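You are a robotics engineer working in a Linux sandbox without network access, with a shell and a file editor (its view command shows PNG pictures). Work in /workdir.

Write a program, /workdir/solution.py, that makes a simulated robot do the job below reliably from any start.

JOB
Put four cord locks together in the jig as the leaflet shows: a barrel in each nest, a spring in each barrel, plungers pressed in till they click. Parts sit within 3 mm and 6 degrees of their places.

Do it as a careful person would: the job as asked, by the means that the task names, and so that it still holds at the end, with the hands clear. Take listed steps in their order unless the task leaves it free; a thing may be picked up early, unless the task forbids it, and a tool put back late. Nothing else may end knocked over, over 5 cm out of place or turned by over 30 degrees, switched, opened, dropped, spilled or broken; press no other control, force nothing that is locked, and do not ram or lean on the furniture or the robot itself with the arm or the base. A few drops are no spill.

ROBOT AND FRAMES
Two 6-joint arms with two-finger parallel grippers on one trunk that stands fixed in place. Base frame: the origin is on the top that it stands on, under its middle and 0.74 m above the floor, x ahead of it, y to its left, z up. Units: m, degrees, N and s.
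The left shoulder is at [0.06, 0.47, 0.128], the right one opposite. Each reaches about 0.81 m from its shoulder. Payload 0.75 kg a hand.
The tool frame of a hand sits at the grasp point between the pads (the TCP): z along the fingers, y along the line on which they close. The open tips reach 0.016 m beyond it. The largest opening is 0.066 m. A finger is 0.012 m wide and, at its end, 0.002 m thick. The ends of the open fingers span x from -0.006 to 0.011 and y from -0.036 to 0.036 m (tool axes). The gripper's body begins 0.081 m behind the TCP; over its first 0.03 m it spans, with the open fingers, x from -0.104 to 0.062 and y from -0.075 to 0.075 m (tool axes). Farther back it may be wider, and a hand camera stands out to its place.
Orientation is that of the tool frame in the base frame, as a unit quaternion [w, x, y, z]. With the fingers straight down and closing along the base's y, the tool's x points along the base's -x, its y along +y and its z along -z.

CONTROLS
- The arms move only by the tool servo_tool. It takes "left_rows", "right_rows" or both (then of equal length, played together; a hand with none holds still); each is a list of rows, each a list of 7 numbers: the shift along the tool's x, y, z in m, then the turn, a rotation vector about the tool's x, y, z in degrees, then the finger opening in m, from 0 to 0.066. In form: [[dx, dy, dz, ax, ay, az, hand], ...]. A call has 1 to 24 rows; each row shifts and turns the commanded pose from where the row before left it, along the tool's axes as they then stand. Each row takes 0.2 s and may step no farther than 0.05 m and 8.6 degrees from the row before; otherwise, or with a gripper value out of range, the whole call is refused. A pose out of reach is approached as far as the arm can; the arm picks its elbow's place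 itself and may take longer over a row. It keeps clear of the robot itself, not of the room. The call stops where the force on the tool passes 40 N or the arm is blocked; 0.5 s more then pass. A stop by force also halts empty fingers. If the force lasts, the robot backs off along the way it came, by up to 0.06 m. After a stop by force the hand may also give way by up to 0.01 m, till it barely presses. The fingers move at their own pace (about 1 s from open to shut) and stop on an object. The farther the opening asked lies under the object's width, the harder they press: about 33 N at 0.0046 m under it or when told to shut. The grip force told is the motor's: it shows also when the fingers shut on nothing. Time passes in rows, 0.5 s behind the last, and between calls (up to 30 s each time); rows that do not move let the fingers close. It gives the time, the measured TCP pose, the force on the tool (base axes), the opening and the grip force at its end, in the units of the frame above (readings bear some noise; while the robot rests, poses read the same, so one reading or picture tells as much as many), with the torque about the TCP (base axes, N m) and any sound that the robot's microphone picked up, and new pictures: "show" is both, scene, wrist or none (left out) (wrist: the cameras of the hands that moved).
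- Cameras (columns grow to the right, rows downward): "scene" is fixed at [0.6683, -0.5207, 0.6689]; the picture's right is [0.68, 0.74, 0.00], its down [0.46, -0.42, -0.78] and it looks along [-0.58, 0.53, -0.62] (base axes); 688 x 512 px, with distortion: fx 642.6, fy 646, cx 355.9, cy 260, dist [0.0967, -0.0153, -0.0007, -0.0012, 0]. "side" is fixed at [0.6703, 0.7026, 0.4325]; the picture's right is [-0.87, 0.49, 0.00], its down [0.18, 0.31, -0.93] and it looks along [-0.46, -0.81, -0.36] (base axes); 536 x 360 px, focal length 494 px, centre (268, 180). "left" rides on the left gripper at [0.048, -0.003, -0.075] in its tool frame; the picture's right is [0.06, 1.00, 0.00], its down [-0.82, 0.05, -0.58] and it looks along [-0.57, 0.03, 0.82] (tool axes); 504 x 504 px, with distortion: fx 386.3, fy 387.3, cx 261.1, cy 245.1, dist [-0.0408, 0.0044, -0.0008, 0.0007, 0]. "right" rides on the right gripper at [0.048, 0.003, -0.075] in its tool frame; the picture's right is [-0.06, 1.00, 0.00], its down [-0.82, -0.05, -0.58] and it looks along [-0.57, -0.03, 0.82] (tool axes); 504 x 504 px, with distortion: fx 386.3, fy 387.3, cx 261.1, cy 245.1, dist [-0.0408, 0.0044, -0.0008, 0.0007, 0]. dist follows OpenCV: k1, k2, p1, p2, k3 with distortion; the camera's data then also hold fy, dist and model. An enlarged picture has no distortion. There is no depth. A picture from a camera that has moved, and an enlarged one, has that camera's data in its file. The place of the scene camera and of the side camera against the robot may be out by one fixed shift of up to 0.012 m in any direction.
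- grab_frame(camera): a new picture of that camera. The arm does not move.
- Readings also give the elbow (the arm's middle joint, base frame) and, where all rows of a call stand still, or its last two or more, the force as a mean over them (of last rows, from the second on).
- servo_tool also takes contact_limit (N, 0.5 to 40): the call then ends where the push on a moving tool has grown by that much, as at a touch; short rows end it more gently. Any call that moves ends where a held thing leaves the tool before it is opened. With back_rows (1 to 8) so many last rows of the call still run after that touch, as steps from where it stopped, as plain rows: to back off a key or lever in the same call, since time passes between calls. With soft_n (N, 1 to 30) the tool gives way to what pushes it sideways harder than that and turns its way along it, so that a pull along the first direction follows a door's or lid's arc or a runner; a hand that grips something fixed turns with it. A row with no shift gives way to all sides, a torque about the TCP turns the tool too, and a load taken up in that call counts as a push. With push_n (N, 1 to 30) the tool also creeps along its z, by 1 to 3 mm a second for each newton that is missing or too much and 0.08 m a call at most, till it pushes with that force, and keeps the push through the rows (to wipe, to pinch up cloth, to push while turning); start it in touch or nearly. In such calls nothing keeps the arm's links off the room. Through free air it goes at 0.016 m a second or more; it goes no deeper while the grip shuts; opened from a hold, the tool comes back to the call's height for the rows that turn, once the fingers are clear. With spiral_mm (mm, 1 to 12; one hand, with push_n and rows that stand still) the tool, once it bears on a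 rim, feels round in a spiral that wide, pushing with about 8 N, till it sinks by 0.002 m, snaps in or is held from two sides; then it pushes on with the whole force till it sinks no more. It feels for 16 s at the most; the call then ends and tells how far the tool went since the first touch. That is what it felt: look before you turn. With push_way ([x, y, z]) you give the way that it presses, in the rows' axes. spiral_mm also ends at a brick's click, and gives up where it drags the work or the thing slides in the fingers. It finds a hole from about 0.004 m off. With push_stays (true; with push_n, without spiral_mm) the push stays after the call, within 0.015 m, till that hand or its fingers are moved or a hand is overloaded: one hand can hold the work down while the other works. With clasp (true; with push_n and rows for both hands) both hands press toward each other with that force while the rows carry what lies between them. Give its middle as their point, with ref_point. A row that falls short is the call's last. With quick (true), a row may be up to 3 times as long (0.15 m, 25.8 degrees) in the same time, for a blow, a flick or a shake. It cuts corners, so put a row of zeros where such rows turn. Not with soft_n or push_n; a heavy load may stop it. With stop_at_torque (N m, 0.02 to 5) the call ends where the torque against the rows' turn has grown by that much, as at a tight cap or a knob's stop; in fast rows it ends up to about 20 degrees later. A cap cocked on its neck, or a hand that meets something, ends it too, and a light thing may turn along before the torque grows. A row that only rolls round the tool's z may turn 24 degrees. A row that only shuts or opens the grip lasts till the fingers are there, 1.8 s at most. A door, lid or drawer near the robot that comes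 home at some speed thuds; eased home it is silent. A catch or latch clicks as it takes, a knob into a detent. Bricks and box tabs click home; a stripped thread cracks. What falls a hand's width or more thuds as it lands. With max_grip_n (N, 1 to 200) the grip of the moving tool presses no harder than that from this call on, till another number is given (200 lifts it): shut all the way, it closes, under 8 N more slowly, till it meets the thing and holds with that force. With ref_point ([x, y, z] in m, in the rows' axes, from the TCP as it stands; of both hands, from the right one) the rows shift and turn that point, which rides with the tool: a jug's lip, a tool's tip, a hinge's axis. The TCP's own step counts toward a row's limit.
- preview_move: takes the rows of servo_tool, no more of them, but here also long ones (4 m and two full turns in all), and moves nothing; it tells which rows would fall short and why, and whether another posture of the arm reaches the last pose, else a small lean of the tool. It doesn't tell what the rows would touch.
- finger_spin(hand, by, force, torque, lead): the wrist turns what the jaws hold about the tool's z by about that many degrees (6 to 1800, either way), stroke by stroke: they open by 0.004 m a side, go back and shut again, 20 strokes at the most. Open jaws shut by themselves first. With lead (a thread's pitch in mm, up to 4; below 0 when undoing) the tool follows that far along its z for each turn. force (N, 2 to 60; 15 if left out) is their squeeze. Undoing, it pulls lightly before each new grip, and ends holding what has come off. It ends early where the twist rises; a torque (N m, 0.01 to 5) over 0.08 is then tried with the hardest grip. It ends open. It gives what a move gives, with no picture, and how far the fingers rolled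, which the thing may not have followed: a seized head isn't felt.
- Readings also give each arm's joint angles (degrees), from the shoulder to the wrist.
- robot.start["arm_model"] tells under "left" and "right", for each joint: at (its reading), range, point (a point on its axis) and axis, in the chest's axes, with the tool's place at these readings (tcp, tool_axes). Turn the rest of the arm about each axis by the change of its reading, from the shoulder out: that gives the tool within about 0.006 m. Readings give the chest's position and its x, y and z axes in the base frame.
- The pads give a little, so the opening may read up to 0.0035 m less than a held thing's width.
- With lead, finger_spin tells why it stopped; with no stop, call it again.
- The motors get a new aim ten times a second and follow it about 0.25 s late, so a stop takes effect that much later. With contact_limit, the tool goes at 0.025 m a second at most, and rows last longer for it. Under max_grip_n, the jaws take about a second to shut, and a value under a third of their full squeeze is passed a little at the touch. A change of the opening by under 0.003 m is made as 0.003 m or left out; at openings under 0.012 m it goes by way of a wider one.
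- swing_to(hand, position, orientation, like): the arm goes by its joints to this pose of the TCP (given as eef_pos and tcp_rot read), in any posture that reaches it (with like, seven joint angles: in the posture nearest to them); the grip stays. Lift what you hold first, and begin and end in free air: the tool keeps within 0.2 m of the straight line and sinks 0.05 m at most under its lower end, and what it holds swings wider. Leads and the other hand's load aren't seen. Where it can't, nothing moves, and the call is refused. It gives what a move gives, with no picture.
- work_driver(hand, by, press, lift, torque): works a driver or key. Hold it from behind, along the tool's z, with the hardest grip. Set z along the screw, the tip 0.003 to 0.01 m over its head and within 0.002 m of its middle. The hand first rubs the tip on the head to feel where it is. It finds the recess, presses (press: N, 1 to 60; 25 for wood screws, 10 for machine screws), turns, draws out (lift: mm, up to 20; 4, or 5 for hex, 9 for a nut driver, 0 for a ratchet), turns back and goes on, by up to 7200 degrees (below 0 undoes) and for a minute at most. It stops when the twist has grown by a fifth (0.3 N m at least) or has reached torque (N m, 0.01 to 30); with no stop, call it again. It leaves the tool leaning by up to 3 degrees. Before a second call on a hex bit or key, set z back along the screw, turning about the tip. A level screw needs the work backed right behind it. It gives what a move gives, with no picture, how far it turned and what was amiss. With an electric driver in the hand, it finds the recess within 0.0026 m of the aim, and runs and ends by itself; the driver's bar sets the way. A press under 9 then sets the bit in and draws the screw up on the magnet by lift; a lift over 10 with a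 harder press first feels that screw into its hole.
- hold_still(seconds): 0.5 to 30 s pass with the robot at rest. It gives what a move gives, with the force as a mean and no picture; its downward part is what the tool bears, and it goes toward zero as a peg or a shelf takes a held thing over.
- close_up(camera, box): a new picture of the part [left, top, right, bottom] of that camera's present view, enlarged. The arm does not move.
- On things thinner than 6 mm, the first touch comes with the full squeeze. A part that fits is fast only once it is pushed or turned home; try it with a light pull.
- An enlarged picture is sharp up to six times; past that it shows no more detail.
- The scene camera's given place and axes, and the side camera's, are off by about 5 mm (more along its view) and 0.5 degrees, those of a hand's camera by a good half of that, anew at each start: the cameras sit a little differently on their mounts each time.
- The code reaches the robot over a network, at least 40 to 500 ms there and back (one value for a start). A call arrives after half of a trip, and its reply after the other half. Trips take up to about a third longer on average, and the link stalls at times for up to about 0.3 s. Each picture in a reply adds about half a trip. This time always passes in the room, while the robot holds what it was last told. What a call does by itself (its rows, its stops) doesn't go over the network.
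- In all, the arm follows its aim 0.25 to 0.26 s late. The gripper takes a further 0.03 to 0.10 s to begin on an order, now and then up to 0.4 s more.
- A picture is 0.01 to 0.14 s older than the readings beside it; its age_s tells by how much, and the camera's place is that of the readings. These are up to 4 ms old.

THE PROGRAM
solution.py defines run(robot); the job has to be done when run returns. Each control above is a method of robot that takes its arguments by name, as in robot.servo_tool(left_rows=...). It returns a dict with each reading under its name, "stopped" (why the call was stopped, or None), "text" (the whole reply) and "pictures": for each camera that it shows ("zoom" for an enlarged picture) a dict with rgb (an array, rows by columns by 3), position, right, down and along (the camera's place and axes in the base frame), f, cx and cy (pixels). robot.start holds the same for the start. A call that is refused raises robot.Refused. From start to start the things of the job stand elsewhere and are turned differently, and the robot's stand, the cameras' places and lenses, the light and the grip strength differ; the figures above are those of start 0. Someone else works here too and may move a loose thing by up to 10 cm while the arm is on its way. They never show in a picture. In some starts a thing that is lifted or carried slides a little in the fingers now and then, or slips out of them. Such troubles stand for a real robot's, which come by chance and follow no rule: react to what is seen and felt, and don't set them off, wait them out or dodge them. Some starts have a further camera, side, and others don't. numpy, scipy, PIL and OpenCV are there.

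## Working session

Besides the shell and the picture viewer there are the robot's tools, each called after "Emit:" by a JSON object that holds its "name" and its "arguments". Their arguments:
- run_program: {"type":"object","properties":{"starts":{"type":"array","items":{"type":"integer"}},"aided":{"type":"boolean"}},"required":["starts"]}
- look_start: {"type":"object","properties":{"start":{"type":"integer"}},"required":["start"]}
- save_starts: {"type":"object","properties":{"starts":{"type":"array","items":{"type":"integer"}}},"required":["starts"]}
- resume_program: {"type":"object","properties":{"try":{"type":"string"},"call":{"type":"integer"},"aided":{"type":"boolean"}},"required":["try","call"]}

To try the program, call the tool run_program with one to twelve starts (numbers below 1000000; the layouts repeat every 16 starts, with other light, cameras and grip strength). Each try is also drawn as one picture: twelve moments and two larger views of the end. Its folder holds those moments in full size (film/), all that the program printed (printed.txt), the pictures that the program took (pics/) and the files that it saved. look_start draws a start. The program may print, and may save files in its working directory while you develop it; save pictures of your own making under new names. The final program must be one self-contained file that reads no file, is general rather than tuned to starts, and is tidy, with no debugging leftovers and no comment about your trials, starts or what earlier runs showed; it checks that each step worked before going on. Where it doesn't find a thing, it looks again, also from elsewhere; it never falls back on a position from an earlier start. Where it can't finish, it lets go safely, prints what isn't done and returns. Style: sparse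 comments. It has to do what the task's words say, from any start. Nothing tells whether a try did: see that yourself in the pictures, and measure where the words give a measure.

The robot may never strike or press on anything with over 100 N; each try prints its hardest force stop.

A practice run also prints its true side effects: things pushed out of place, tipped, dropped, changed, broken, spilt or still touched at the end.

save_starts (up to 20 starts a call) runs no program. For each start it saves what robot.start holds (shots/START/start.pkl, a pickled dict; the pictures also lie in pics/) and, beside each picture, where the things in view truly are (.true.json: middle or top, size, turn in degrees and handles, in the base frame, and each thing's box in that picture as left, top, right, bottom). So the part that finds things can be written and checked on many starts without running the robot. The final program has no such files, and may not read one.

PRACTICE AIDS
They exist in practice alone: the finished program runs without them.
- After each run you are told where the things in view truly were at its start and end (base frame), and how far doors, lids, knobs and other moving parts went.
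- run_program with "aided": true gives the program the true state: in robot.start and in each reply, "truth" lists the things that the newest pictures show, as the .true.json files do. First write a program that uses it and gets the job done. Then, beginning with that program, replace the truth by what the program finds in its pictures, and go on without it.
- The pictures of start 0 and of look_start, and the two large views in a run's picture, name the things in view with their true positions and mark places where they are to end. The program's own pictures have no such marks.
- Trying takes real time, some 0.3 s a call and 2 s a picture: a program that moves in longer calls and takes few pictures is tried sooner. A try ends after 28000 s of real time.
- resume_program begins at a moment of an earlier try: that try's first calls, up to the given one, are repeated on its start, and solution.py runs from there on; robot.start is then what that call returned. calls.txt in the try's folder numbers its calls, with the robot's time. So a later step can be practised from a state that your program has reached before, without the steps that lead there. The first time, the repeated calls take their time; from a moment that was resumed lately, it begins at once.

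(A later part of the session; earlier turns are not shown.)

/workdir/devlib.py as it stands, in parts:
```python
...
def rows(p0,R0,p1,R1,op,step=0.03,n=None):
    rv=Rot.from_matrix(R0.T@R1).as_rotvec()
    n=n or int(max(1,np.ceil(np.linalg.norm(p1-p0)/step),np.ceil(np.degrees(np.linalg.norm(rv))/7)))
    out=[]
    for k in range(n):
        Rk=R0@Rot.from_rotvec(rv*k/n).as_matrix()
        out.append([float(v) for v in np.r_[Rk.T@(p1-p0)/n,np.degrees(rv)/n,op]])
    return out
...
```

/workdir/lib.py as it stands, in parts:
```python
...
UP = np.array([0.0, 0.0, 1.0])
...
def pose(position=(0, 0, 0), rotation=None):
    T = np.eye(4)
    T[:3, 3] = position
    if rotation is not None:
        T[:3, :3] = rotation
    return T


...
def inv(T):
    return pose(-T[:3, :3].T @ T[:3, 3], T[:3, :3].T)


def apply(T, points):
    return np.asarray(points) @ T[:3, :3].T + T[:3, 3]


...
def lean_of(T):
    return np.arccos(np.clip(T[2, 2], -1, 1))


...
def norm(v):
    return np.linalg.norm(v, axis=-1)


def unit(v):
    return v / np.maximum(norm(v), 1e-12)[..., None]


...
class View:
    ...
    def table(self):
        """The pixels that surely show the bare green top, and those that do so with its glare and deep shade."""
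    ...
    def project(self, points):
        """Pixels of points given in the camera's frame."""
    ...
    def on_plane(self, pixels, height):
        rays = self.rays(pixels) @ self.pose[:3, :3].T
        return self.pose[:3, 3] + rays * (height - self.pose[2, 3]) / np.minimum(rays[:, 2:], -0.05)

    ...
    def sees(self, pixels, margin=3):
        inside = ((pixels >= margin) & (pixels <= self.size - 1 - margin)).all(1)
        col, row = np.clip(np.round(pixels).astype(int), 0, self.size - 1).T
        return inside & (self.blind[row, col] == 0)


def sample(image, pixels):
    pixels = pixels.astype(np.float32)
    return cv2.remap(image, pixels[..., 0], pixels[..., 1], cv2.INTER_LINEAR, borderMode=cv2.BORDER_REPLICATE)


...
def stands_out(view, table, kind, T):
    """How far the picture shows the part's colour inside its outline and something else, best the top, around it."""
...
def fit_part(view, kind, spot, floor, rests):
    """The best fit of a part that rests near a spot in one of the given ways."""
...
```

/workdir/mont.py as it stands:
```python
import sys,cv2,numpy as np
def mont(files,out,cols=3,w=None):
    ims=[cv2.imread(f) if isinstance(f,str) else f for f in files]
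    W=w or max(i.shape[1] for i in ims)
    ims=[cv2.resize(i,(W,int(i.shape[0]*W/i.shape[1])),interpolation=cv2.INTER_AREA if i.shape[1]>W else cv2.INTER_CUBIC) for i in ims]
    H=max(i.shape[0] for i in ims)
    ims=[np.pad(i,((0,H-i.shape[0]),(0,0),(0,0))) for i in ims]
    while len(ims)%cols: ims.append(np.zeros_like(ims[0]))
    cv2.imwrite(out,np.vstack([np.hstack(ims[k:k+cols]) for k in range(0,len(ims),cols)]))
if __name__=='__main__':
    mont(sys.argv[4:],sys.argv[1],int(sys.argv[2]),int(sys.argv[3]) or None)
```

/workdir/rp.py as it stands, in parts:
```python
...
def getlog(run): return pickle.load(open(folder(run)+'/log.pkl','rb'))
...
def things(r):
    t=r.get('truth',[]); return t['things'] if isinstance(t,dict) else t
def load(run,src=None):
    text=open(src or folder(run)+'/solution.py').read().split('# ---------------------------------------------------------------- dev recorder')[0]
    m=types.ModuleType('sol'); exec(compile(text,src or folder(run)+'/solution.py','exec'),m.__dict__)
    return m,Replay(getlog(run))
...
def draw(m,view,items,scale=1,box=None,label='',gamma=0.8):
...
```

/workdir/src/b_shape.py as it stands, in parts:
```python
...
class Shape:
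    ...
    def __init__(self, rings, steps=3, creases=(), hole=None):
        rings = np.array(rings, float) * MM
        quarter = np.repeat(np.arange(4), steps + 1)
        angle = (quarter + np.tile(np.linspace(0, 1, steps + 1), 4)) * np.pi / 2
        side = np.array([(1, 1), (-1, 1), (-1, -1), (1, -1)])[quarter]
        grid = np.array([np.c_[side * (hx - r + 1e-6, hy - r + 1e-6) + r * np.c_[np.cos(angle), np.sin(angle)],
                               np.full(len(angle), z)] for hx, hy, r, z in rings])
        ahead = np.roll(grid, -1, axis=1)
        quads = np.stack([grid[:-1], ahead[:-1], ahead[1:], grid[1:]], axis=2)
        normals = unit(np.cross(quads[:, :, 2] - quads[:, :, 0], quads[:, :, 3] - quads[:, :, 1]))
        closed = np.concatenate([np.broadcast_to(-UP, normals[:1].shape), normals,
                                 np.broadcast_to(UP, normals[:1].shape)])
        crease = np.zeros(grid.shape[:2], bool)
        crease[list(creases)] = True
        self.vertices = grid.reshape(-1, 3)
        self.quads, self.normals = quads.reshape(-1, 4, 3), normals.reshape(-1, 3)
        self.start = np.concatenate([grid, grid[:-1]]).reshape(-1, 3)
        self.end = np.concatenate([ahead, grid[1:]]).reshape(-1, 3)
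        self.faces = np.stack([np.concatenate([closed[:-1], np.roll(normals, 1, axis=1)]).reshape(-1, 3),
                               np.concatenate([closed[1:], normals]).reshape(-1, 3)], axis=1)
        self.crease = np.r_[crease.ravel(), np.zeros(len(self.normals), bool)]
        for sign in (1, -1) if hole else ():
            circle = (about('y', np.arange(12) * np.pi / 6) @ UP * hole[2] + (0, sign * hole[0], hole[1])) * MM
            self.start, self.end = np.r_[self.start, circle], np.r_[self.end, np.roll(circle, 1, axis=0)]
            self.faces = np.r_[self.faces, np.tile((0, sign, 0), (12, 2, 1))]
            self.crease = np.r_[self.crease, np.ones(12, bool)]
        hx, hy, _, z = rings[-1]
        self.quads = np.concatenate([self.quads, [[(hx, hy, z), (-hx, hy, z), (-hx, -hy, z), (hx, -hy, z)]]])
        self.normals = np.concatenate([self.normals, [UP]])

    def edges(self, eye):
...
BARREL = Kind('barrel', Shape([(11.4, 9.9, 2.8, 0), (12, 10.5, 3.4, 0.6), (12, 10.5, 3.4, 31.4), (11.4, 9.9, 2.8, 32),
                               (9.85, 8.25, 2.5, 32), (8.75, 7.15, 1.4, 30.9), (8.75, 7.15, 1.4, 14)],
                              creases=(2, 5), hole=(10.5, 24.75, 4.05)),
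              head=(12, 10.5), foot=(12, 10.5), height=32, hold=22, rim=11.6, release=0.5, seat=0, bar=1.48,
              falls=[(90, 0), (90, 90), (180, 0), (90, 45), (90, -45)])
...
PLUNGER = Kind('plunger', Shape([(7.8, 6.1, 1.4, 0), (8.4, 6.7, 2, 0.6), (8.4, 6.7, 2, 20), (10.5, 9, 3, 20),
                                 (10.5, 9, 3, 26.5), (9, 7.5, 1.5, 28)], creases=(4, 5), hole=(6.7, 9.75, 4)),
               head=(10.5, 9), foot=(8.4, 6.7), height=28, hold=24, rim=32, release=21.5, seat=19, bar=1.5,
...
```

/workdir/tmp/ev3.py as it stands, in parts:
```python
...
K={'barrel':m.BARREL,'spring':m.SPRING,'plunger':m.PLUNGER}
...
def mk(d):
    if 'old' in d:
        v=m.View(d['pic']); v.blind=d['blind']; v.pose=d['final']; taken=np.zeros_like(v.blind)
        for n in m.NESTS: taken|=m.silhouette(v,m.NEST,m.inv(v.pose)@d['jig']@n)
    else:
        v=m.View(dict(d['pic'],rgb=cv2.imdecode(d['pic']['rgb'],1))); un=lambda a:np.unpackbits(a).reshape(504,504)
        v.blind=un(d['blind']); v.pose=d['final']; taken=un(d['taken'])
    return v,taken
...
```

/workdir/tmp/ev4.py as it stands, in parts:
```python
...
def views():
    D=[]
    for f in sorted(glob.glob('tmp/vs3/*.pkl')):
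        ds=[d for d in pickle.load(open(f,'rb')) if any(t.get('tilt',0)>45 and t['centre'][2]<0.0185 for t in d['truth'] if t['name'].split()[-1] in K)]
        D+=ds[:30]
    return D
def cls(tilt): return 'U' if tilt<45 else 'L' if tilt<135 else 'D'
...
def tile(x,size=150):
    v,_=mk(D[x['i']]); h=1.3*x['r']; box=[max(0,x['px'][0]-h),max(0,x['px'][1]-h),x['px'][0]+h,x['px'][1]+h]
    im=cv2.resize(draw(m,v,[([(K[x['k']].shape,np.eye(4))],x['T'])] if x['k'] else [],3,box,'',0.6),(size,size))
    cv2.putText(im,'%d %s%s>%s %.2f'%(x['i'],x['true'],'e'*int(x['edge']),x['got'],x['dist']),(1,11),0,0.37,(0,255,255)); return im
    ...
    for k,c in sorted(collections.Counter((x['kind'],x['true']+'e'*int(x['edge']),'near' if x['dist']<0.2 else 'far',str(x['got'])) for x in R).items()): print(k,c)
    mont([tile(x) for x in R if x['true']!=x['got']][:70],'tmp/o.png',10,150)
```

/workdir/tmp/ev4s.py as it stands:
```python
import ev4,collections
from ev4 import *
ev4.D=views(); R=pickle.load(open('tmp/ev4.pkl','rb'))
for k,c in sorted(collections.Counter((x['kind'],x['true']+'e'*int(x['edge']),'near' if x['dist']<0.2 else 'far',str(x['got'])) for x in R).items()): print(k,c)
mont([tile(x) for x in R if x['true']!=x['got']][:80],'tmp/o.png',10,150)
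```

View /workdir/tmp/o.png

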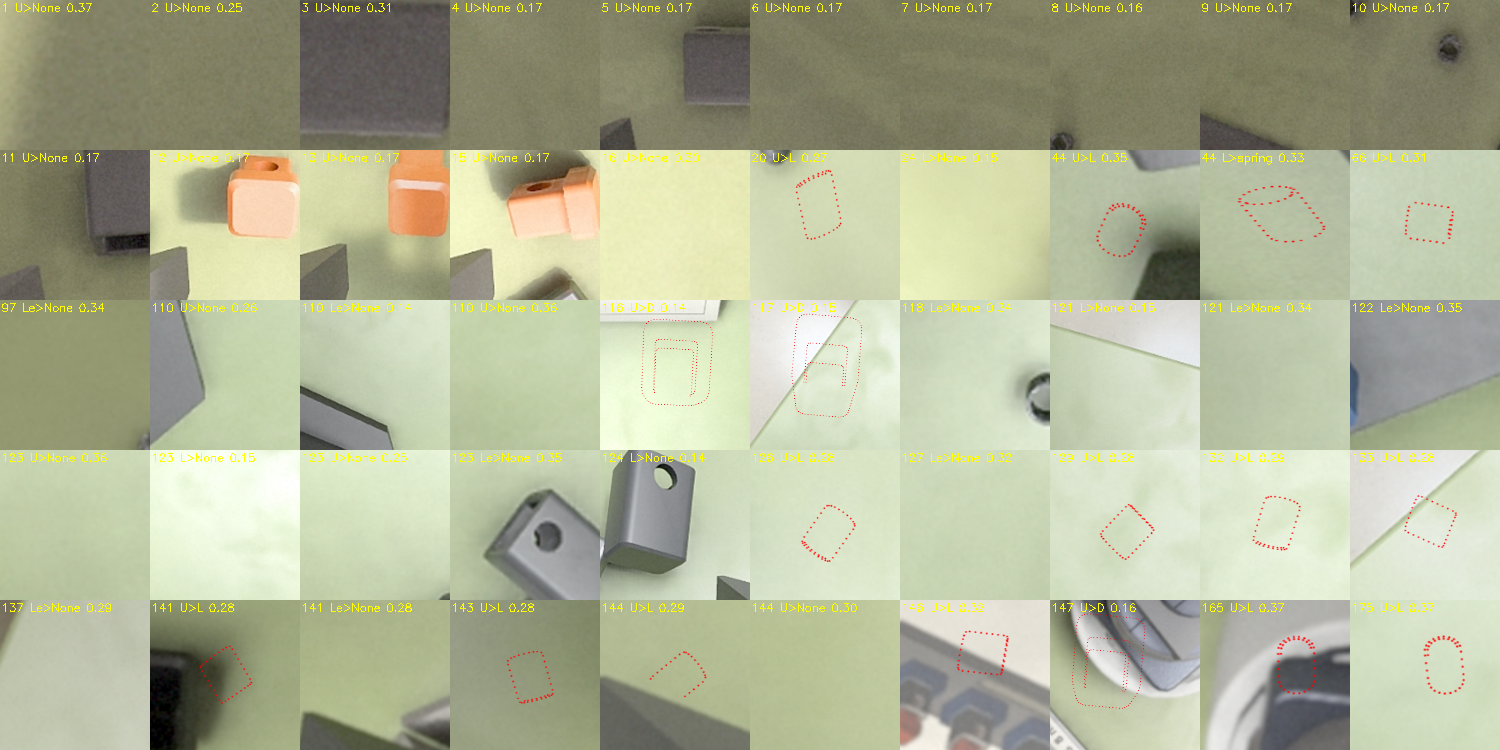

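```bash
cd /workdir && mv tmp/vs3/019_start0.pkl tmp/019_start0.pkl && ./py tmp/ev4s.py >/dev/null
```

```text
(no output)
```

View /workdir/tmp/o.png

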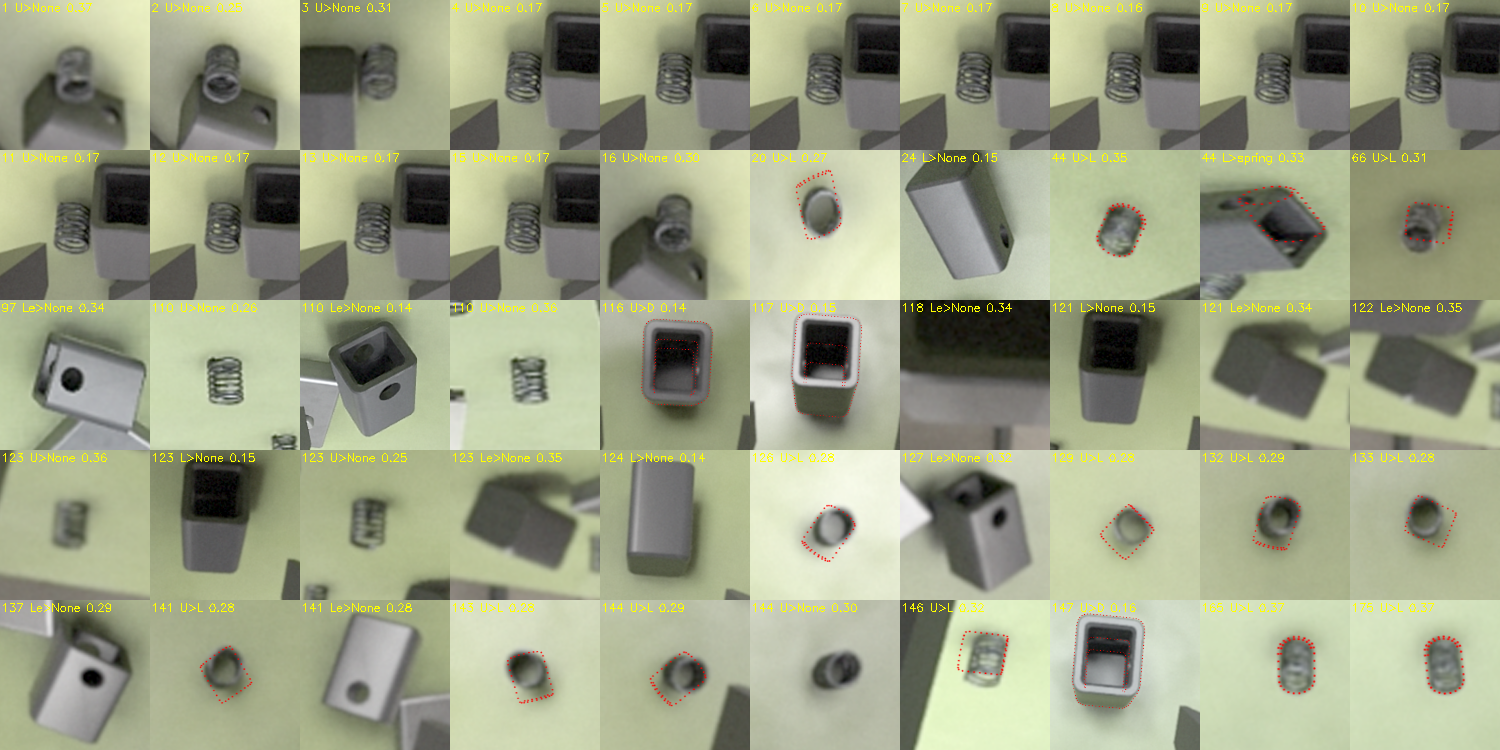

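```bash
cd /workdir && cat > tmp/gone.py <<'EOF'
from rp import *
ims=[]
for run in ('019_start31','019_start5'):
    log=getlog(run); rows=[]
    for n,(nm,k,r) in enumerate(log):
        if nm!='grab_frame': continue
        for t in things(r):
            if 'barrel' in t['name'] and t.get('tilt',0)>100: rows.append((n,t['centre'],t['tilt']))
    print(run,len(rows),rows[:8],rows[-2:])
    print([(t['centre'],t['tilt']) for t in things([x for x in log if x[0]=='grab_frame'][-1][2]) if 'barrel' in t['name']])
EOF
./py tmp/gone.py; cat tmp/pics.py; python3 - <<'EOF'
import pickle
for r in ('31','5'):
    log=pickle.load(open(f'/workdir/runs/019_start{r}/log.pkl','rb'))
    last=None;out=[]
    for n,(nm,k,x) in enumerate(log):
        if isinstance(x,str): continue
        if nm=='grab_frame' and n<480: out.append('%d%s'%(n,'*' if 0.015<last[k['camera']+'_opening']<0.025 else ''))
        if 'left_opening' in x: last=x
    print(r,' '.join(out))
EOF
```

```text
019_start31 36 [(220, [0.127, -0.074, 0.055], 180), (236, [0.126, -0.074, 0.026], 180), (239, [0.126, -0.074, 0.026], 180), (242, [0.126, -0.074, 0.026], 180), (245, [0.126, -0.074, 0.026], 180), (249, [0.126, -0.074, 0.026], 180), (252, [0.126, -0.074, 0.026], 180), (255, [0.126, -0.074, 0.026], 180)] [(624, [0.127, -0.074, 0.027], 175), (642, [0.126, -0.074, 0.026], 180)]
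[([0.221, -0.103, 0.074], 71), ([0.126, -0.074, 0.026], 180), ([0.126, 0.038, 0.026], 0), ([0.126, 0.094, 0.026], 0)]
019_start5 87 [(327, [0.306, 0.368, 0.05], 178), (442, [0.122, 0.069, 0.058], 180), (458, [0.124, 0.068, 0.026], 180), (461, [0.124, 0.068, 0.026], 180), (464, [0.124, 0.068, 0.026], 180), (467, [0.124, 0.068, 0.026], 180), (471, [0.124, 0.068, 0.026], 180), (474, [0.124, 0.068, 0.026], 180)] [(775, [0.124, 0.068, 0.026], 180), (779, [0.124, 0.068, 0.026], 180)]
[([0.124, 0.012, 0.026], 0), ([0.124, -0.044, 0.026], 0), ([0.124, 0.068, 0.026], 180), ([0.078, 0.187, 0.015], 90)]
from rp import *
import sys
ims=[]
for key in sys.argv[1:]:
    run,ns=key.split(':'); log=getlog(run)
    for n in ns.split(','):
        im=list(unpack(log[int(n)][2])['pictures'].values())[0]['rgb'][...,::-1]; im=cv2.resize((255*(im/255.)**0.8).astype(np.uint8),(400,400)); cv2.putText(im,run[4:]+':'+n,(5,15),0,0.5,(0,255,255)); ims.append(im)
w=min(4,len(ims)); ims+=[ims[0]*0]*(-len(ims)%w)
cv2.imwrite('tmp/o.png',np.vstack([np.hstack(ims[i:i+w]) for i in range(0,len(ims),w)]))
31 7 10 13 16 19 24 27 36 39 42 45 48 51 54 57 60 65 72 75 78 83 87 109 112 115 118 126 144* 160 164 183* 199 202 220* 236 239 242 245 249 252 255 259 262 265 268 285* 300* 317* 333* 345 348 351 356 360 378* 394* 407* 416* 428 446* 449* 452* 472* 476*
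5 7 10 13 16 21 24 27 36 39 42 45 48 51 54 57 60 63 74 77 80 85 89 107* 124 128 149 152 155 158 162 165 185* 208 227* 243* 258 261 267 286* 304 307 327* 349 355 360 367 376 379 382 389 390 395 398 401 407 411 414 417 421 442* 458 461 464 467 471 474 477
```

```bash
cd /workdir && ./py tmp/pics.py 019_start31:199,202,220,236 019_start5:349,417,421,442
```

```text
(no output)
```

View /workdir/tmp/o.png

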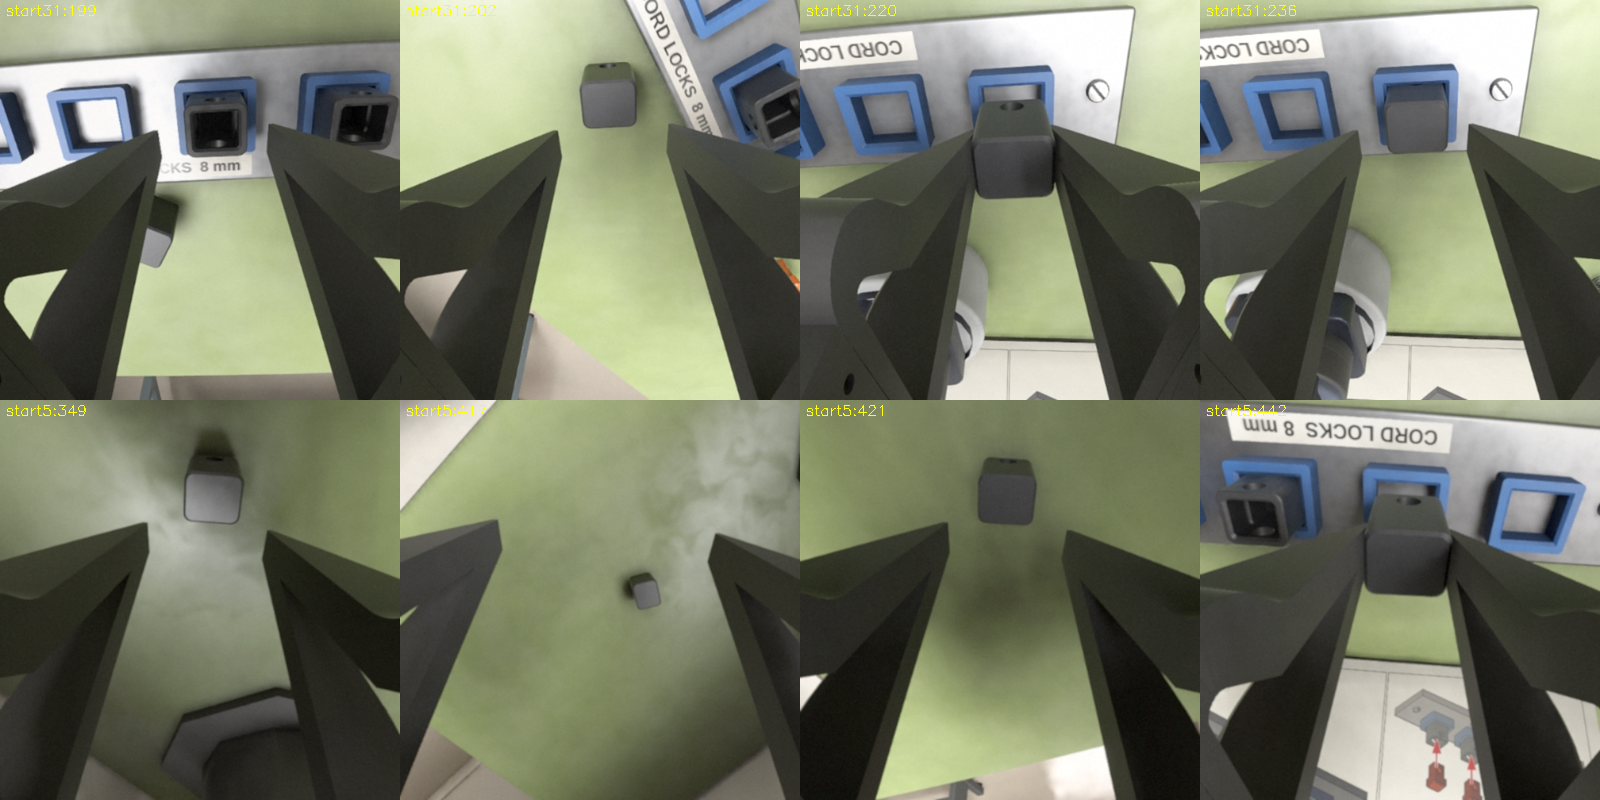

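```bash
cd /workdir && python3 - <<'EOF'
p='src/b_shape.py'; s=open(p).read()
s=s.replace("""        hx, hy, _, z = rings[-1]
        self.quads = np.concatenate([self.quads, [[(hx, hy, z), (-hx, hy, z), (-hx, -hy, z), (hx, -hy, z)]]])
        self.normals = np.concatenate([self.normals, [UP]])
""","""        for (hx, hy, radius, z), sign in (rings[-1], 1), (rings[0], -1):
            x, y = np.array([hx, hy]) - 0.3 * radius * (sign < 0)
            self.quads = np.r_[self.quads, [[(x, y, z), (-x, y, z), (-x, -y, z), (x, -y, z)][::sign]]]
            self.normals = np.r_[self.normals, [UP * sign]]
""")
s=s.replace("creases=(2, 5), hole","creases=(0, 2, 5), hole").replace("creases=(4, 5), hole","creases=(0, 4, 5), hole")
open(p,'w').write(s)
EOF
./build.sh inj.py; mv tmp/019_start0.pkl tmp/vs3/; python3 - <<'EOF'
p='/workdir/tmp/ev4.py'; s=open(p).read()
s=s.replace("""        ds=[d for d in pickle.load(open(f,'rb')) if any(t.get('tilt',0)>45 and t['centre'][2]<0.0185 for t in d['truth'] if t['name'].split()[-1] in K)]
        D+=ds[:30]""","""        ds=[d for d in pickle.load(open(f,'rb')) if any(t.get('tilt',0)>45 and t['centre'][2]<0.0185 and m.norm(np.array(t['centre'])-d['final'][:3,3])<0.38 and not (t['name'][-1]=='g' and t['tilt']>135) for t in d['truth'] if t['name'].split()[-1] in K)]
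        near=lambda d:min(m.norm(np.array(t['centre'])-d['final'][:3,3]) for t in d['truth'] if t.get('tilt',0)>45)<0.2
        D+=[d for d in ds if near(d)][:18]+[d for d in ds if not near(d)][:14]""")
s=s.replace("mont([tile(x) for x in R if x['true']!=x['got']][:70]","mont([tile(x) for x in R if x['true']!=x['got'] and x['kind']!='spring'][:70]")
open(p,'w').write(s)
EOF
timeout 578 ./py tmp/ev4.py 1
```

```text
1683 lib.py
315.4092619419098 172
('barrel', 'L', 'far', 'L') 29
('barrel', 'L', 'far', 'None') 1
('barrel', 'L', 'far', 'spring') 2
('barrel', 'L', 'near', 'D') 2
('barrel', 'L', 'near', 'L') 37
('barrel', 'L', 'near', 'None') 2
('barrel', 'Le', 'far', 'L') 9
('barrel', 'Le', 'far', 'None') 7
('barrel', 'Le', 'far', 'spring') 1
('barrel', 'Le', 'near', 'L') 7
('barrel', 'Le', 'near', 'None') 3
('barrel', 'U', 'far', 'U') 4
('barrel', 'U', 'near', 'D') 5
('barrel', 'U', 'near', 'U') 9
('plunger', 'L', 'far', 'D') 1
('plunger', 'L', 'far', 'L') 3
('plunger', 'L', 'near', 'L') 14
('plunger', 'U', 'far', 'U') 28
('plunger', 'U', 'near', 'U') 6
('spring', 'U', 'far', 'L') 13
('spring', 'U', 'far', 'None') 3
('spring', 'U', 'far', 'U') 120
('spring', 'U', 'near', 'None') 10
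('spring', 'U', 'near', 'U') 17
```

View /workdir/tmp/o.png

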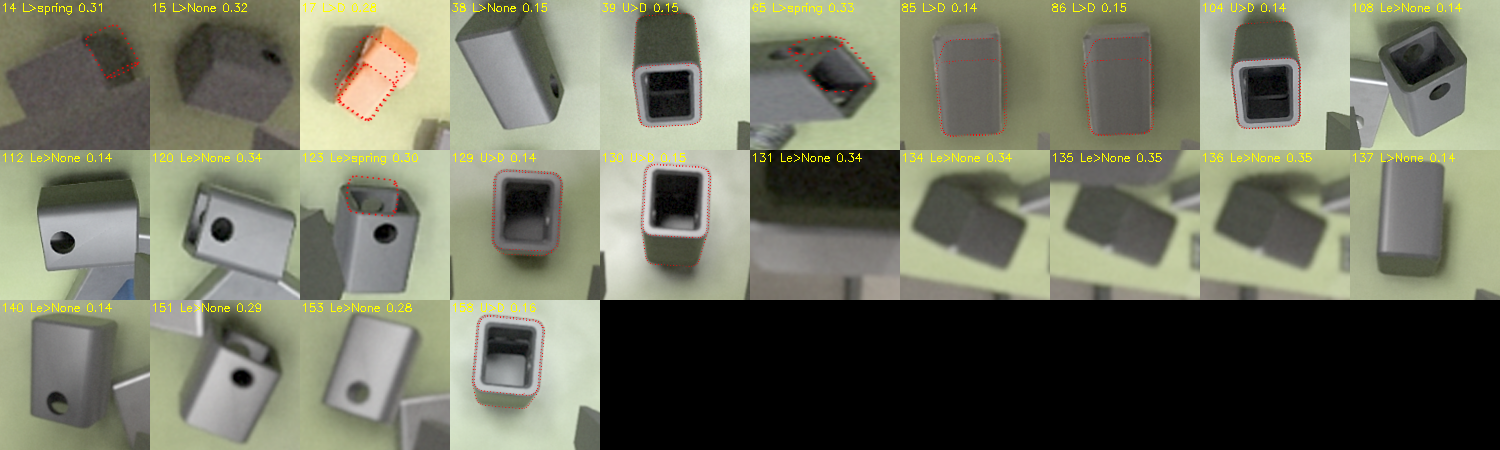

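```bash
cd /workdir; cat > tmp/ev5.py <<'EOF'
# rival fits per rest for labelled parts, seeded at the true middle
import ev4
from ev4 import *
def views5():
    D=[]
    for f in sorted(glob.glob('tmp/vs3/*.pkl')): D+=pickle.load(open(f,'rb'))[:60]
    for f in sorted(glob.glob('tmp/vs2/*.pkl')): D+=pickle.load(open(f,'rb'))[0]
    return D
def cases(D):
    C=[];cnt=collections.Counter(); rg=np.random.default_rng(0)
    for i in rg.permutation(len(D)):
        d=D[i]; v=None
        for t in d['truth']:
            k=t['name'].split()[-1]
            if k not in K or t['centre'][2]>0.0185: continue
            c=m.apply(m.inv(d['final']),[t['centre']]); dist=m.norm(c[0])
            if dist>0.36 or c[0,2]<0.05 or np.abs(c[0,:2]/c[0,2]).max()>0.52: continue
            if v is None: v=mk(d)[0]
            px=v.project(c); r=v.f[0]*0.016/c[0,2]
            if not v.sees(px+[(r,0),(-r,0),(0,r),(0,-r)],8).all(): continue
            cl=cls(t.get('tilt',0)); cl='U' if k=='spring' and cl=='D' else cl
            key=(k,cl,dist<0.2,d['run'])
            cnt[key]+=1
            if cnt[key]<=(2 if cl=='U' else 6): C.append((int(i),k,cl,t,dist,px[0],r))
    return C
def rivals(c):
    i,k,cl,t,dist,px,r=c; v,_=mk(D[i]); kind=K[k]; out=[]
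    for j,rest in enumerate(kind.rests):
        f=m.fit_part(v,kind,np.array(t['centre']),0,[rest])
        if f: out.append(dict(rest=j,cls=cls(m.lean_of(rest)/m.DEG),sup=f.support,n=f.count,so=m.stands_out(v,v.table[1],kind,f.T),T=f.T,e=m.norm(m.apply(v.pose@f.T,kind.middle)-t['centre'])))
    return dict(i=i,kind=k,true=cl,t=t,dist=dist,px=px,r=r,fits=out)
if __name__=='__main__':
    D=views5(); C=cases(D); print(len(C),collections.Counter((c[1],c[2],bool(c[4]<0.2)) for c in C),flush=True); t0=time.time()
    pickle.dump(Pool(2).map(rivals,C),open('tmp/ev5.pkl','wb')); print(time.time()-t0)
EOF
timeout 578 ./py tmp/ev5.py
cat > tmp/ev5s.py <<'EOF'
from rp import *
import collections,itertools
R=pickle.load(open('tmp/ev5.pkl','rb'))
def test(f):
    c=collections.Counter()
    for x in R:
        if not x['fits']: continue
        b=max(x['fits'],key=f)
        if b['cls']!=x['true']: c['%s%s%s>%s'%(x['kind'][0],'n' if x['dist']<0.2 else 'f',x['true'],b['cls'])]+=1
    return sum(c.values()),dict(c)
print(test(lambda f:(f['sup']-0.35)*f['n']**0.5+0.4*(f['rest']==0)))
for base,p,bonus in itertools.product((0.15,0.25,0.35),(0.5,0.75,1),(0,0.05)):
    print(base,p,bonus,test(lambda f:(f['sup']-base+bonus*(f['rest']==0))*f['n']**p))
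EOF
./py tmp/ev5s.py
```

```text
262 Counter({('barrel', 'L', False): 38, ('barrel', 'U', True): 36, ('spring', 'U', False): 36, ('plunger', 'U', False): 32, ('barrel', 'L', True): 32, ('spring', 'U', True): 31, ('barrel', 'U', False): 25, ('plunger', 'U', True): 22, ('plunger', 'L', False): 7, ('plunger', 'L', True): 3})
54.939226150512695
(14, {'sfU>L': 6, 'pfL>D': 1, 'bnU>D': 4, 'bfL>D': 1, 'snU>L': 1, 'bnL>D': 1})
0.15 0.5 0 (20, {'sfU>L': 10, 'pfL>D': 1, 'bnU>D': 4, 'bfL>D': 1, 'snU>L': 1, 'bfU>D': 2, 'bnL>D': 1})
0.15 0.5 0.05 (13, {'sfU>L': 5, 'pfL>D': 1, 'bnU>D': 2, 'bfL>D': 1, 'snU>L': 1, 'bnL>U': 1, 'bnL>D': 1, 'pfL>U': 1})
0.15 0.75 0 (17, {'sfU>L': 6, 'pfL>D': 1, 'bnU>D': 4, 'bfL>D': 2, 'snU>L': 1, 'bfU>D': 2, 'bnL>D': 1})
0.15 0.75 0.05 (12, {'sfU>L': 3, 'pfL>D': 1, 'bnU>D': 2, 'bfL>D': 2, 'snU>L': 1, 'bnL>U': 1, 'bnL>D': 1, 'pfL>U': 1})
0.15 1 0 (19, {'sfU>L': 6, 'bfU>D': 3, 'pfL>D': 1, 'bnU>D': 4, 'bfL>D': 2, 'snU>L': 1, 'bnL>D': 1, 'pfL>U': 1})
0.15 1 0.05 (12, {'sfU>L': 3, 'pfL>D': 1, 'bnU>D': 2, 'bfL>D': 1, 'snU>L': 1, 'bfL>U': 1, 'bnL>U': 1, 'bnL>D': 1, 'pfL>U': 1})
0.25 0.5 0 (21, {'sfU>L': 10, 'pfL>D': 1, 'bnU>D': 5, 'bfL>D': 1, 'snU>L': 1, 'bfU>D': 2, 'bnL>D': 1})
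0.25 0.5 0.05 (12, {'sfU>L': 6, 'pfL>D': 1, 'bnU>D': 2, 'bfL>D': 1, 'snU>L': 1, 'bnL>D': 1})
0.25 0.75 0 (19, {'sfU>L': 9, 'pfL>D': 1, 'bnU>D': 4, 'bfL>D': 1, 'snU>L': 1, 'bfU>D': 2, 'bnL>D': 1})
0.25 0.75 0.05 (13, {'sfU>L': 5, 'pfL>D': 1, 'bnU>D': 2, 'bfL>D': 1, 'snU>L': 1, 'bnL>U': 1, 'bnL>D': 1, 'pfL>U': 1})
0.25 1 0 (17, {'sfU>L': 6, 'pfL>D': 1, 'bnU>D': 4, 'bfL>D': 2, 'snU>L': 1, 'bfU>D': 2, 'bnL>D': 1})
0.25 1 0.05 (12, {'sfU>L': 3, 'pfL>D': 1, 'bnU>D': 2, 'bfL>D': 2, 'snU>L': 1, 'bnL>U': 1, 'bnL>D': 1, 'pfL>U': 1})
0.35 0.5 0 (23, {'sfU>L': 12, 'pfL>D': 1, 'bnU>D': 5, 'bfL>D': 1, 'snU>L': 1, 'bfU>D': 2, 'bnL>D': 1})
0.35 0.5 0.05 (13, {'sfU>L': 6, 'pfL>D': 1, 'bnU>D': 3, 'bfL>D': 1, 'snU>L': 1, 'bnL>D': 1})
0.35 0.75 0 (20, {'sfU>L': 10, 'pfL>D': 1, 'bnU>D': 4, 'bfL>D': 1, 'snU>L': 1, 'bfU>D': 2, 'bnL>D': 1})
0.35 0.75 0.05 (11, {'sfU>L': 5, 'pfL>D': 1, 'bnU>D': 2, 'bfL>D': 1, 'snU>L': 1, 'bnL>D': 1})
0.35 1 0 (20, {'sfU>L': 10, 'pfL>D': 1, 'bnU>D': 4, 'bfL>D': 1, 'snU>L': 1, 'bfU>D': 2, 'bnL>D': 1})
0.35 1 0.05 (12, {'sfU>L': 5, 'pfL>D': 1, 'bnU>D': 2, 'bfL>D': 1, 'snU>L': 1, 'bnL>D': 1, 'pfL>U': 1})
```

```bash
cd /workdir && cat > tmp/ev5v.py <<'EOF'
import ev5
from ev5 import *
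D=views5(); R=pickle.load(open('tmp/ev5.pkl','rb')); ims=[]
ev=lambda f:(f['sup']-0.35)*f['n']**0.5+0.4*(f['rest']==0)
for x in R:
    if x['kind']!='barrel' or x['dist']>0.2: continue
    b=max(x['fits'],key=ev); sc=b['sup']+b['so']+0.3*np.clip((b['sup']-0.35)*b['n']**0.5-2.5,0,1)-1.48
    if b['cls']!=x['true'] or sc<0.1:
        print(len(ims)//2,x['true'],x['t']['centre'][2],'score %.2f'%sc,[(f['rest'],round(f['sup'],2),f['n'],round(f['so'],2)) for f in x['fits']])
        v,_=mk(D[x['i']]); h=1.6*x['r']; box=[max(0,x['px'][0]-h),max(0,x['px'][1]-h),x['px'][0]+h,x['px'][1]+h]
        t=max([f for f in x['fits'] if f['cls']==x['true']],key=ev)
        for f in (b,t): ims.append(cv2.resize(draw(m,v,[([(m.BARREL.shape,np.eye(4))],f['T'])],4,box,'',0.6),(250,250))); cv2.putText(ims[-1],'%d r%d'%((len(ims)-1)//2,f['rest']),(2,14),0,0.5,(0,255,255))
mont(ims[:30],'tmp/o.png',6,250)
EOF
./py tmp/ev5v.py
```

```text
0 U 0.016 score 0.66 [(0, 0.65, 143, np.float64(1.11)), (1, 0.5, 118, np.float64(0.91)), (2, 0.44, 150, np.float64(0.54)), (3, 0.75, 136, np.float64(1.09)), (4, 0.41, 132, np.float64(0.29)), (5, 0.36, 115, np.float64(0.6))]
1 L 0.015 score -0.09 [(0, 0.37, 142, np.float64(0.03)), (1, 0.6, 129, np.float64(0.44)), (2, 0.66, 118, np.float64(0.48)), (3, 0.38, 114, np.float64(-0.17)), (4, 0.61, 115, np.float64(0.55)), (5, 0.62, 118, np.float64(0.55))]
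2 L 0.015 score -0.57 [(0, 0.34, 166, np.float64(0.83)), (1, 0.38, 126, np.float64(0.63)), (2, 0.41, 140, np.float64(0.5)), (3, 0.38, 140, np.float64(0.93)), (4, 0.37, 134, np.float64(0.62)), (5, 0.34, 116, np.float64(0.52))]
3 U 0.016 score 0.67 [(0, 0.78, 142, np.float64(0.98)), (1, 0.46, 123, np.float64(0.87)), (2, 0.42, 116, np.float64(0.63)), (3, 0.85, 131, np.float64(1.0)), (4, 0.48, 105, np.float64(0.56)), (5, 0.47, 100, np.float64(0.55))]
4 U 0.016 score 0.77 [(0, 0.61, 120, np.float64(0.95)), (1, 0.64, 91, np.float64(0.91)), (2, 0.51, 117, np.float64(0.78)), (3, 0.91, 127, np.float64(1.04)), (4, 0.43, 122, np.float64(0.91)), (5, 0.42, 124, np.float64(0.89))]
5 L 0.012 score 0.11 [(0, 0.26, 192, np.float64(1.07)), (1, 0.39, 149, np.float64(1.31)), (2, 0.32, 161, np.float64(1.2)), (3, 0.39, 153, np.float64(1.2)), (4, 0.33, 141, np.float64(0.8)), (5, 0.31, 129, np.float64(0.72))]
6 L 0.015 score 0.09 [(0, 0.38, 165, np.float64(0.85)), (1, 0.47, 140, np.float64(0.7)), (2, 0.39, 165, np.float64(0.95)), (3, 0.38, 169, np.float64(1.03)), (4, 0.48, 152, np.float64(1.09)), (5, 0.5, 175, np.float64(1.08))]
7 U 0.016 score 0.67 [(0, 0.71, 157, np.float64(1.02)), (1, 0.57, 113, np.float64(1.09)), (2, 0.52, 142, np.float64(1.11)), (3, 0.77, 150, np.float64(1.09)), (4, 0.46, 102, np.float64(0.57)), (5, 0.44, 111, np.float64(0.57))]
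```

View /workdir/tmp/o.png

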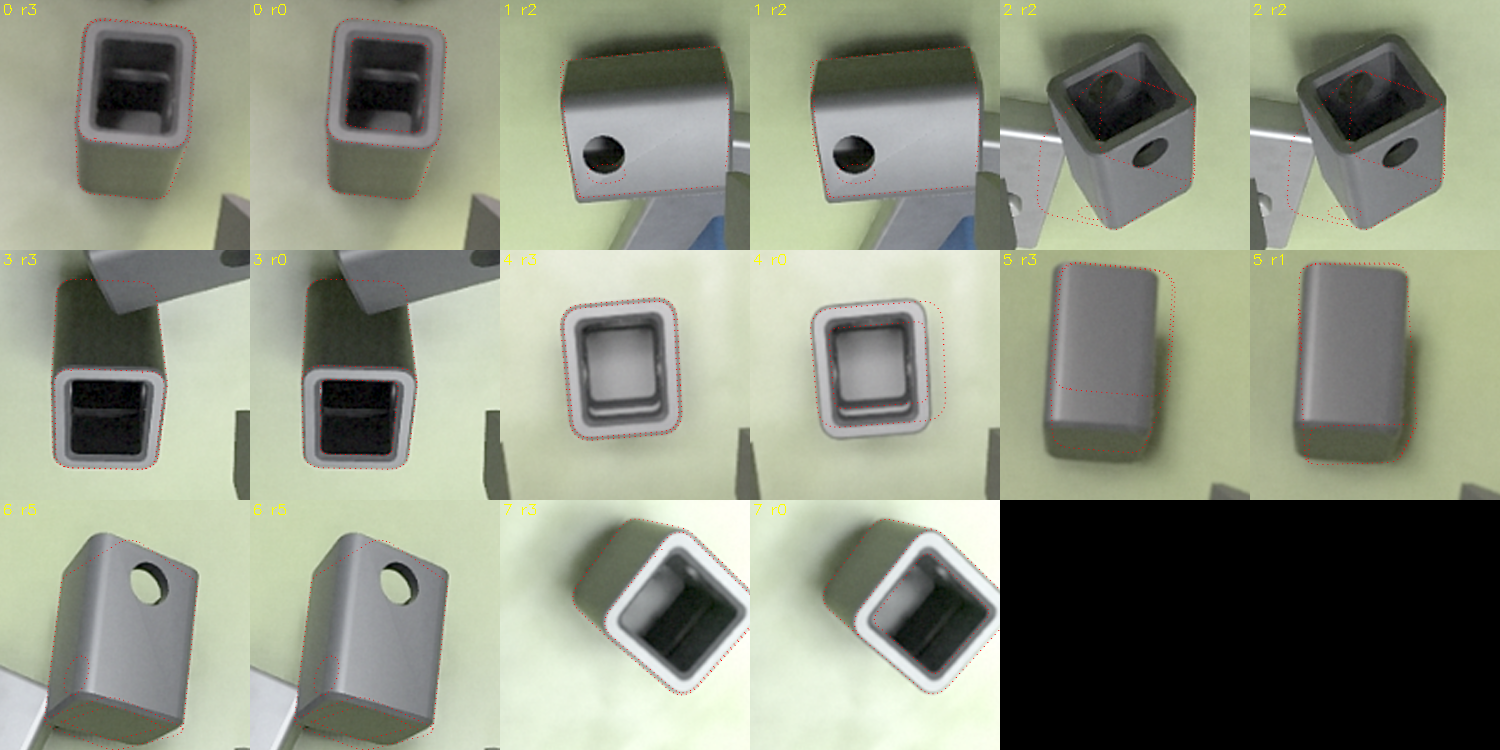

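```bash
cd /workdir && cat > tmp/ev6.py <<'EOF'
import ev5
from ev5 import *
D=views5(); R=pickle.load(open('tmp/ev5.pkl','rb'))
def rough(v,T):
    eye=m.inv(T)[:3,3]; z=0.032*(eye[2]>0.016)
    g=np.array([[(x,y,z) for x in np.linspace(-0.0102,0.0102,15)] for y in np.linspace(-0.0087,0.0087,13)])
    t=m.sample(v.tone[...,1],v.project(m.apply(T,g.reshape(-1,3))).reshape(13,15,2))
    a=np.r_[np.ptp(t[3:-3],axis=1),np.ptp(t[:,3:-3],axis=0)]
    b=np.r_[np.abs(np.diff(t[3:-3],axis=1)).max(1),np.abs(np.diff(t[:,3:-3],axis=0)).max(0)]
    return np.median(a),np.median(b),abs(m.unit(eye-(0,0,z))[2]),z>0
out=collections.defaultdict(list)
for x in R:
    if x['kind']!='barrel': continue
    v,_=mk(D[x['i']]); b=max([f for f in x['fits'] if (f['cls']=='L')==(x['true']=='L')],key=lambda f:(f['sup']-0.35)*f['n']**0.5)
    if b['sup']>0.55: out[x['true'],x['dist']<0.2].append(rough(v,b['T']))
for i,d in enumerate(D):
    if d.get('run')=='019_start31' and d['n']==202 or d.get('run')=='019_start5' and 349<=d['n']<=421:
        v,_=mk(d); c=np.array((0.324,0.408,0.016)) if d['run'][-1]=='5' else v.on_plane([(262,120)],0.016)[0]
        p=m.apply(m.inv(v.pose),[c])
        if p[0,2]<0.05 or not v.sees(v.project(p),20)[0] or m.norm(p[0])>0.4: continue
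        fs=[m.fit_part(v,m.BARREL,c,0,[r]) for r in m.BARREL.rests[:4]]
        print(d['run'],d['n'],round(m.norm(p[0]),2),[f and (round(f.support,2),f.count) for f in fs],np.array(rough(v,fs[3].T)))
for k,a in out.items():
    a=np.array(a,float); print(k)
    if k[0]=='U': print(np.sort(a[:,0])[:10],np.sort(a[:,1])[:10])
    else: print(a[np.argsort(a[:,2])].T)
EOF
./py tmp/ev6.py
```

```text
019_start31 202 0.15 [(0.52, 156), (0.36, 113), (0.42, 142), (0.7, 145)] [0.22 0.04 0.94 0.  ]
019_start5 349 0.15 [(0.51, 164), (0.39, 119), (0.39, 131), (0.73, 152)] [0.45 0.07 0.95 0.  ]
019_start5 360 0.27 [(0.5, 102), (0.49, 85), (0.42, 95), (0.74, 96)] [0.14 0.08 0.95 0.  ]
019_start5 389 0.29 [(0.58, 71), (0.55, 64), (0.44, 83), (0.74, 77)] [0.11 0.04 0.92 0.  ]
019_start5 407 0.15 [(0.41, 163), (0.42, 117), (0.38, 131), (0.72, 150)] [0.31 0.06 0.94 0.  ]
019_start5 411 0.29 [(0.53, 86), (0.53, 74), (0.54, 81), (0.59, 87)] [0.21 0.2  0.9  0.  ]
019_start5 414 0.3 [(0.6, 86), (0.51, 76), (0.43, 68), (0.79, 85)] [0.08 0.05 0.89 0.  ]
019_start5 417 0.28 [(0.58, 86), (0.57, 74), (0.45, 78), (0.8, 87)] [0.16 0.05 0.95 0.  ]
019_start5 421 0.15 [(0.55, 163), (0.37, 116), (0.31, 131), (0.59, 150)] [0.09 0.04 0.95 0.  ]
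('U', np.True_)
[1.09 1.12 1.12 1.13 1.16 1.17 1.18 1.18 1.18 1.19] [0.56 0.57 0.63 0.66 0.69 0.7  0.72 0.75 0.77 0.8 ]
('L', np.False_)
[[0.09 0.14 0.2  0.24 0.1  0.2  0.36 0.45 0.15 0.18 0.4  0.38 0.52 0.11 0.19 0.4  0.22 0.52 0.95 0.2  0.33 0.35 0.72 0.86 0.58 0.73 0.72 0.81 0.18 0.22 0.19 0.67 0.1  0.09]
 [0.05 0.08 0.05 0.07 0.03 0.13 0.14 0.23 0.05 0.09 0.12 0.12 0.26 0.05 0.07 0.2  0.1  0.34 0.45 0.1  0.19 0.17 0.23 0.44 0.27 0.21 0.23 0.32 0.1  0.18 0.18 0.31 0.09 0.06]
 [0.   0.01 0.01 0.01 0.02 0.04 0.04 0.05 0.06 0.09 0.12 0.12 0.15 0.16 0.2  0.21 0.22 0.23 0.25 0.25 0.27 0.3  0.33 0.35 0.35 0.36 0.44 0.46 0.46 0.47 0.48 0.51 0.63 0.71]
 [1.   0.   1.   0.   1.   0.   1.   1.   0.   0.   0.   0.   0.   0.   0.   0.   0.   0.   0.   0.   0.   0.   1.   0.   0.   0.   0.   0.   0.   0.   0.   0.   0.   0.  ]]
('U', np.False_)
[1.05 1.16 1.21 1.25 1.27 1.29 1.31 1.31 1.32 1.37] [0.54 0.55 0.56 0.64 0.65 0.7  0.7  0.71 0.74 0.76]
('L', np.True_)
[[0.29 0.26 0.3  0.2  0.51 0.18 1.07 0.21 0.06 0.86 0.51 0.32 0.39 0.07 0.67 0.61 0.7  0.69 0.51 0.96 1.   1.06 1.03 0.62 1.02 1.01 0.78]
 [0.06 0.06 0.07 0.07 0.23 0.08 0.45 0.07 0.04 0.32 0.23 0.11 0.27 0.05 0.4  0.49 0.4  0.44 0.35 0.78 0.66 0.73 0.65 0.41 0.79 0.67 0.63]
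 [0.03 0.04 0.04 0.08 0.09 0.1  0.11 0.2  0.23 0.26 0.27 0.29 0.31 0.33 0.77 0.78 0.78 0.79 0.8  0.8  0.8  0.8  0.8  0.8  0.81 0.81 0.81]
 [0.   0.   0.   1.   1.   1.   1.   0.   0.   0.   1.   0.   0.   0.   1.   1.   1.   1.   1.   1.   1.   1.   1.   1.   1.   1.   1.  ]]
```

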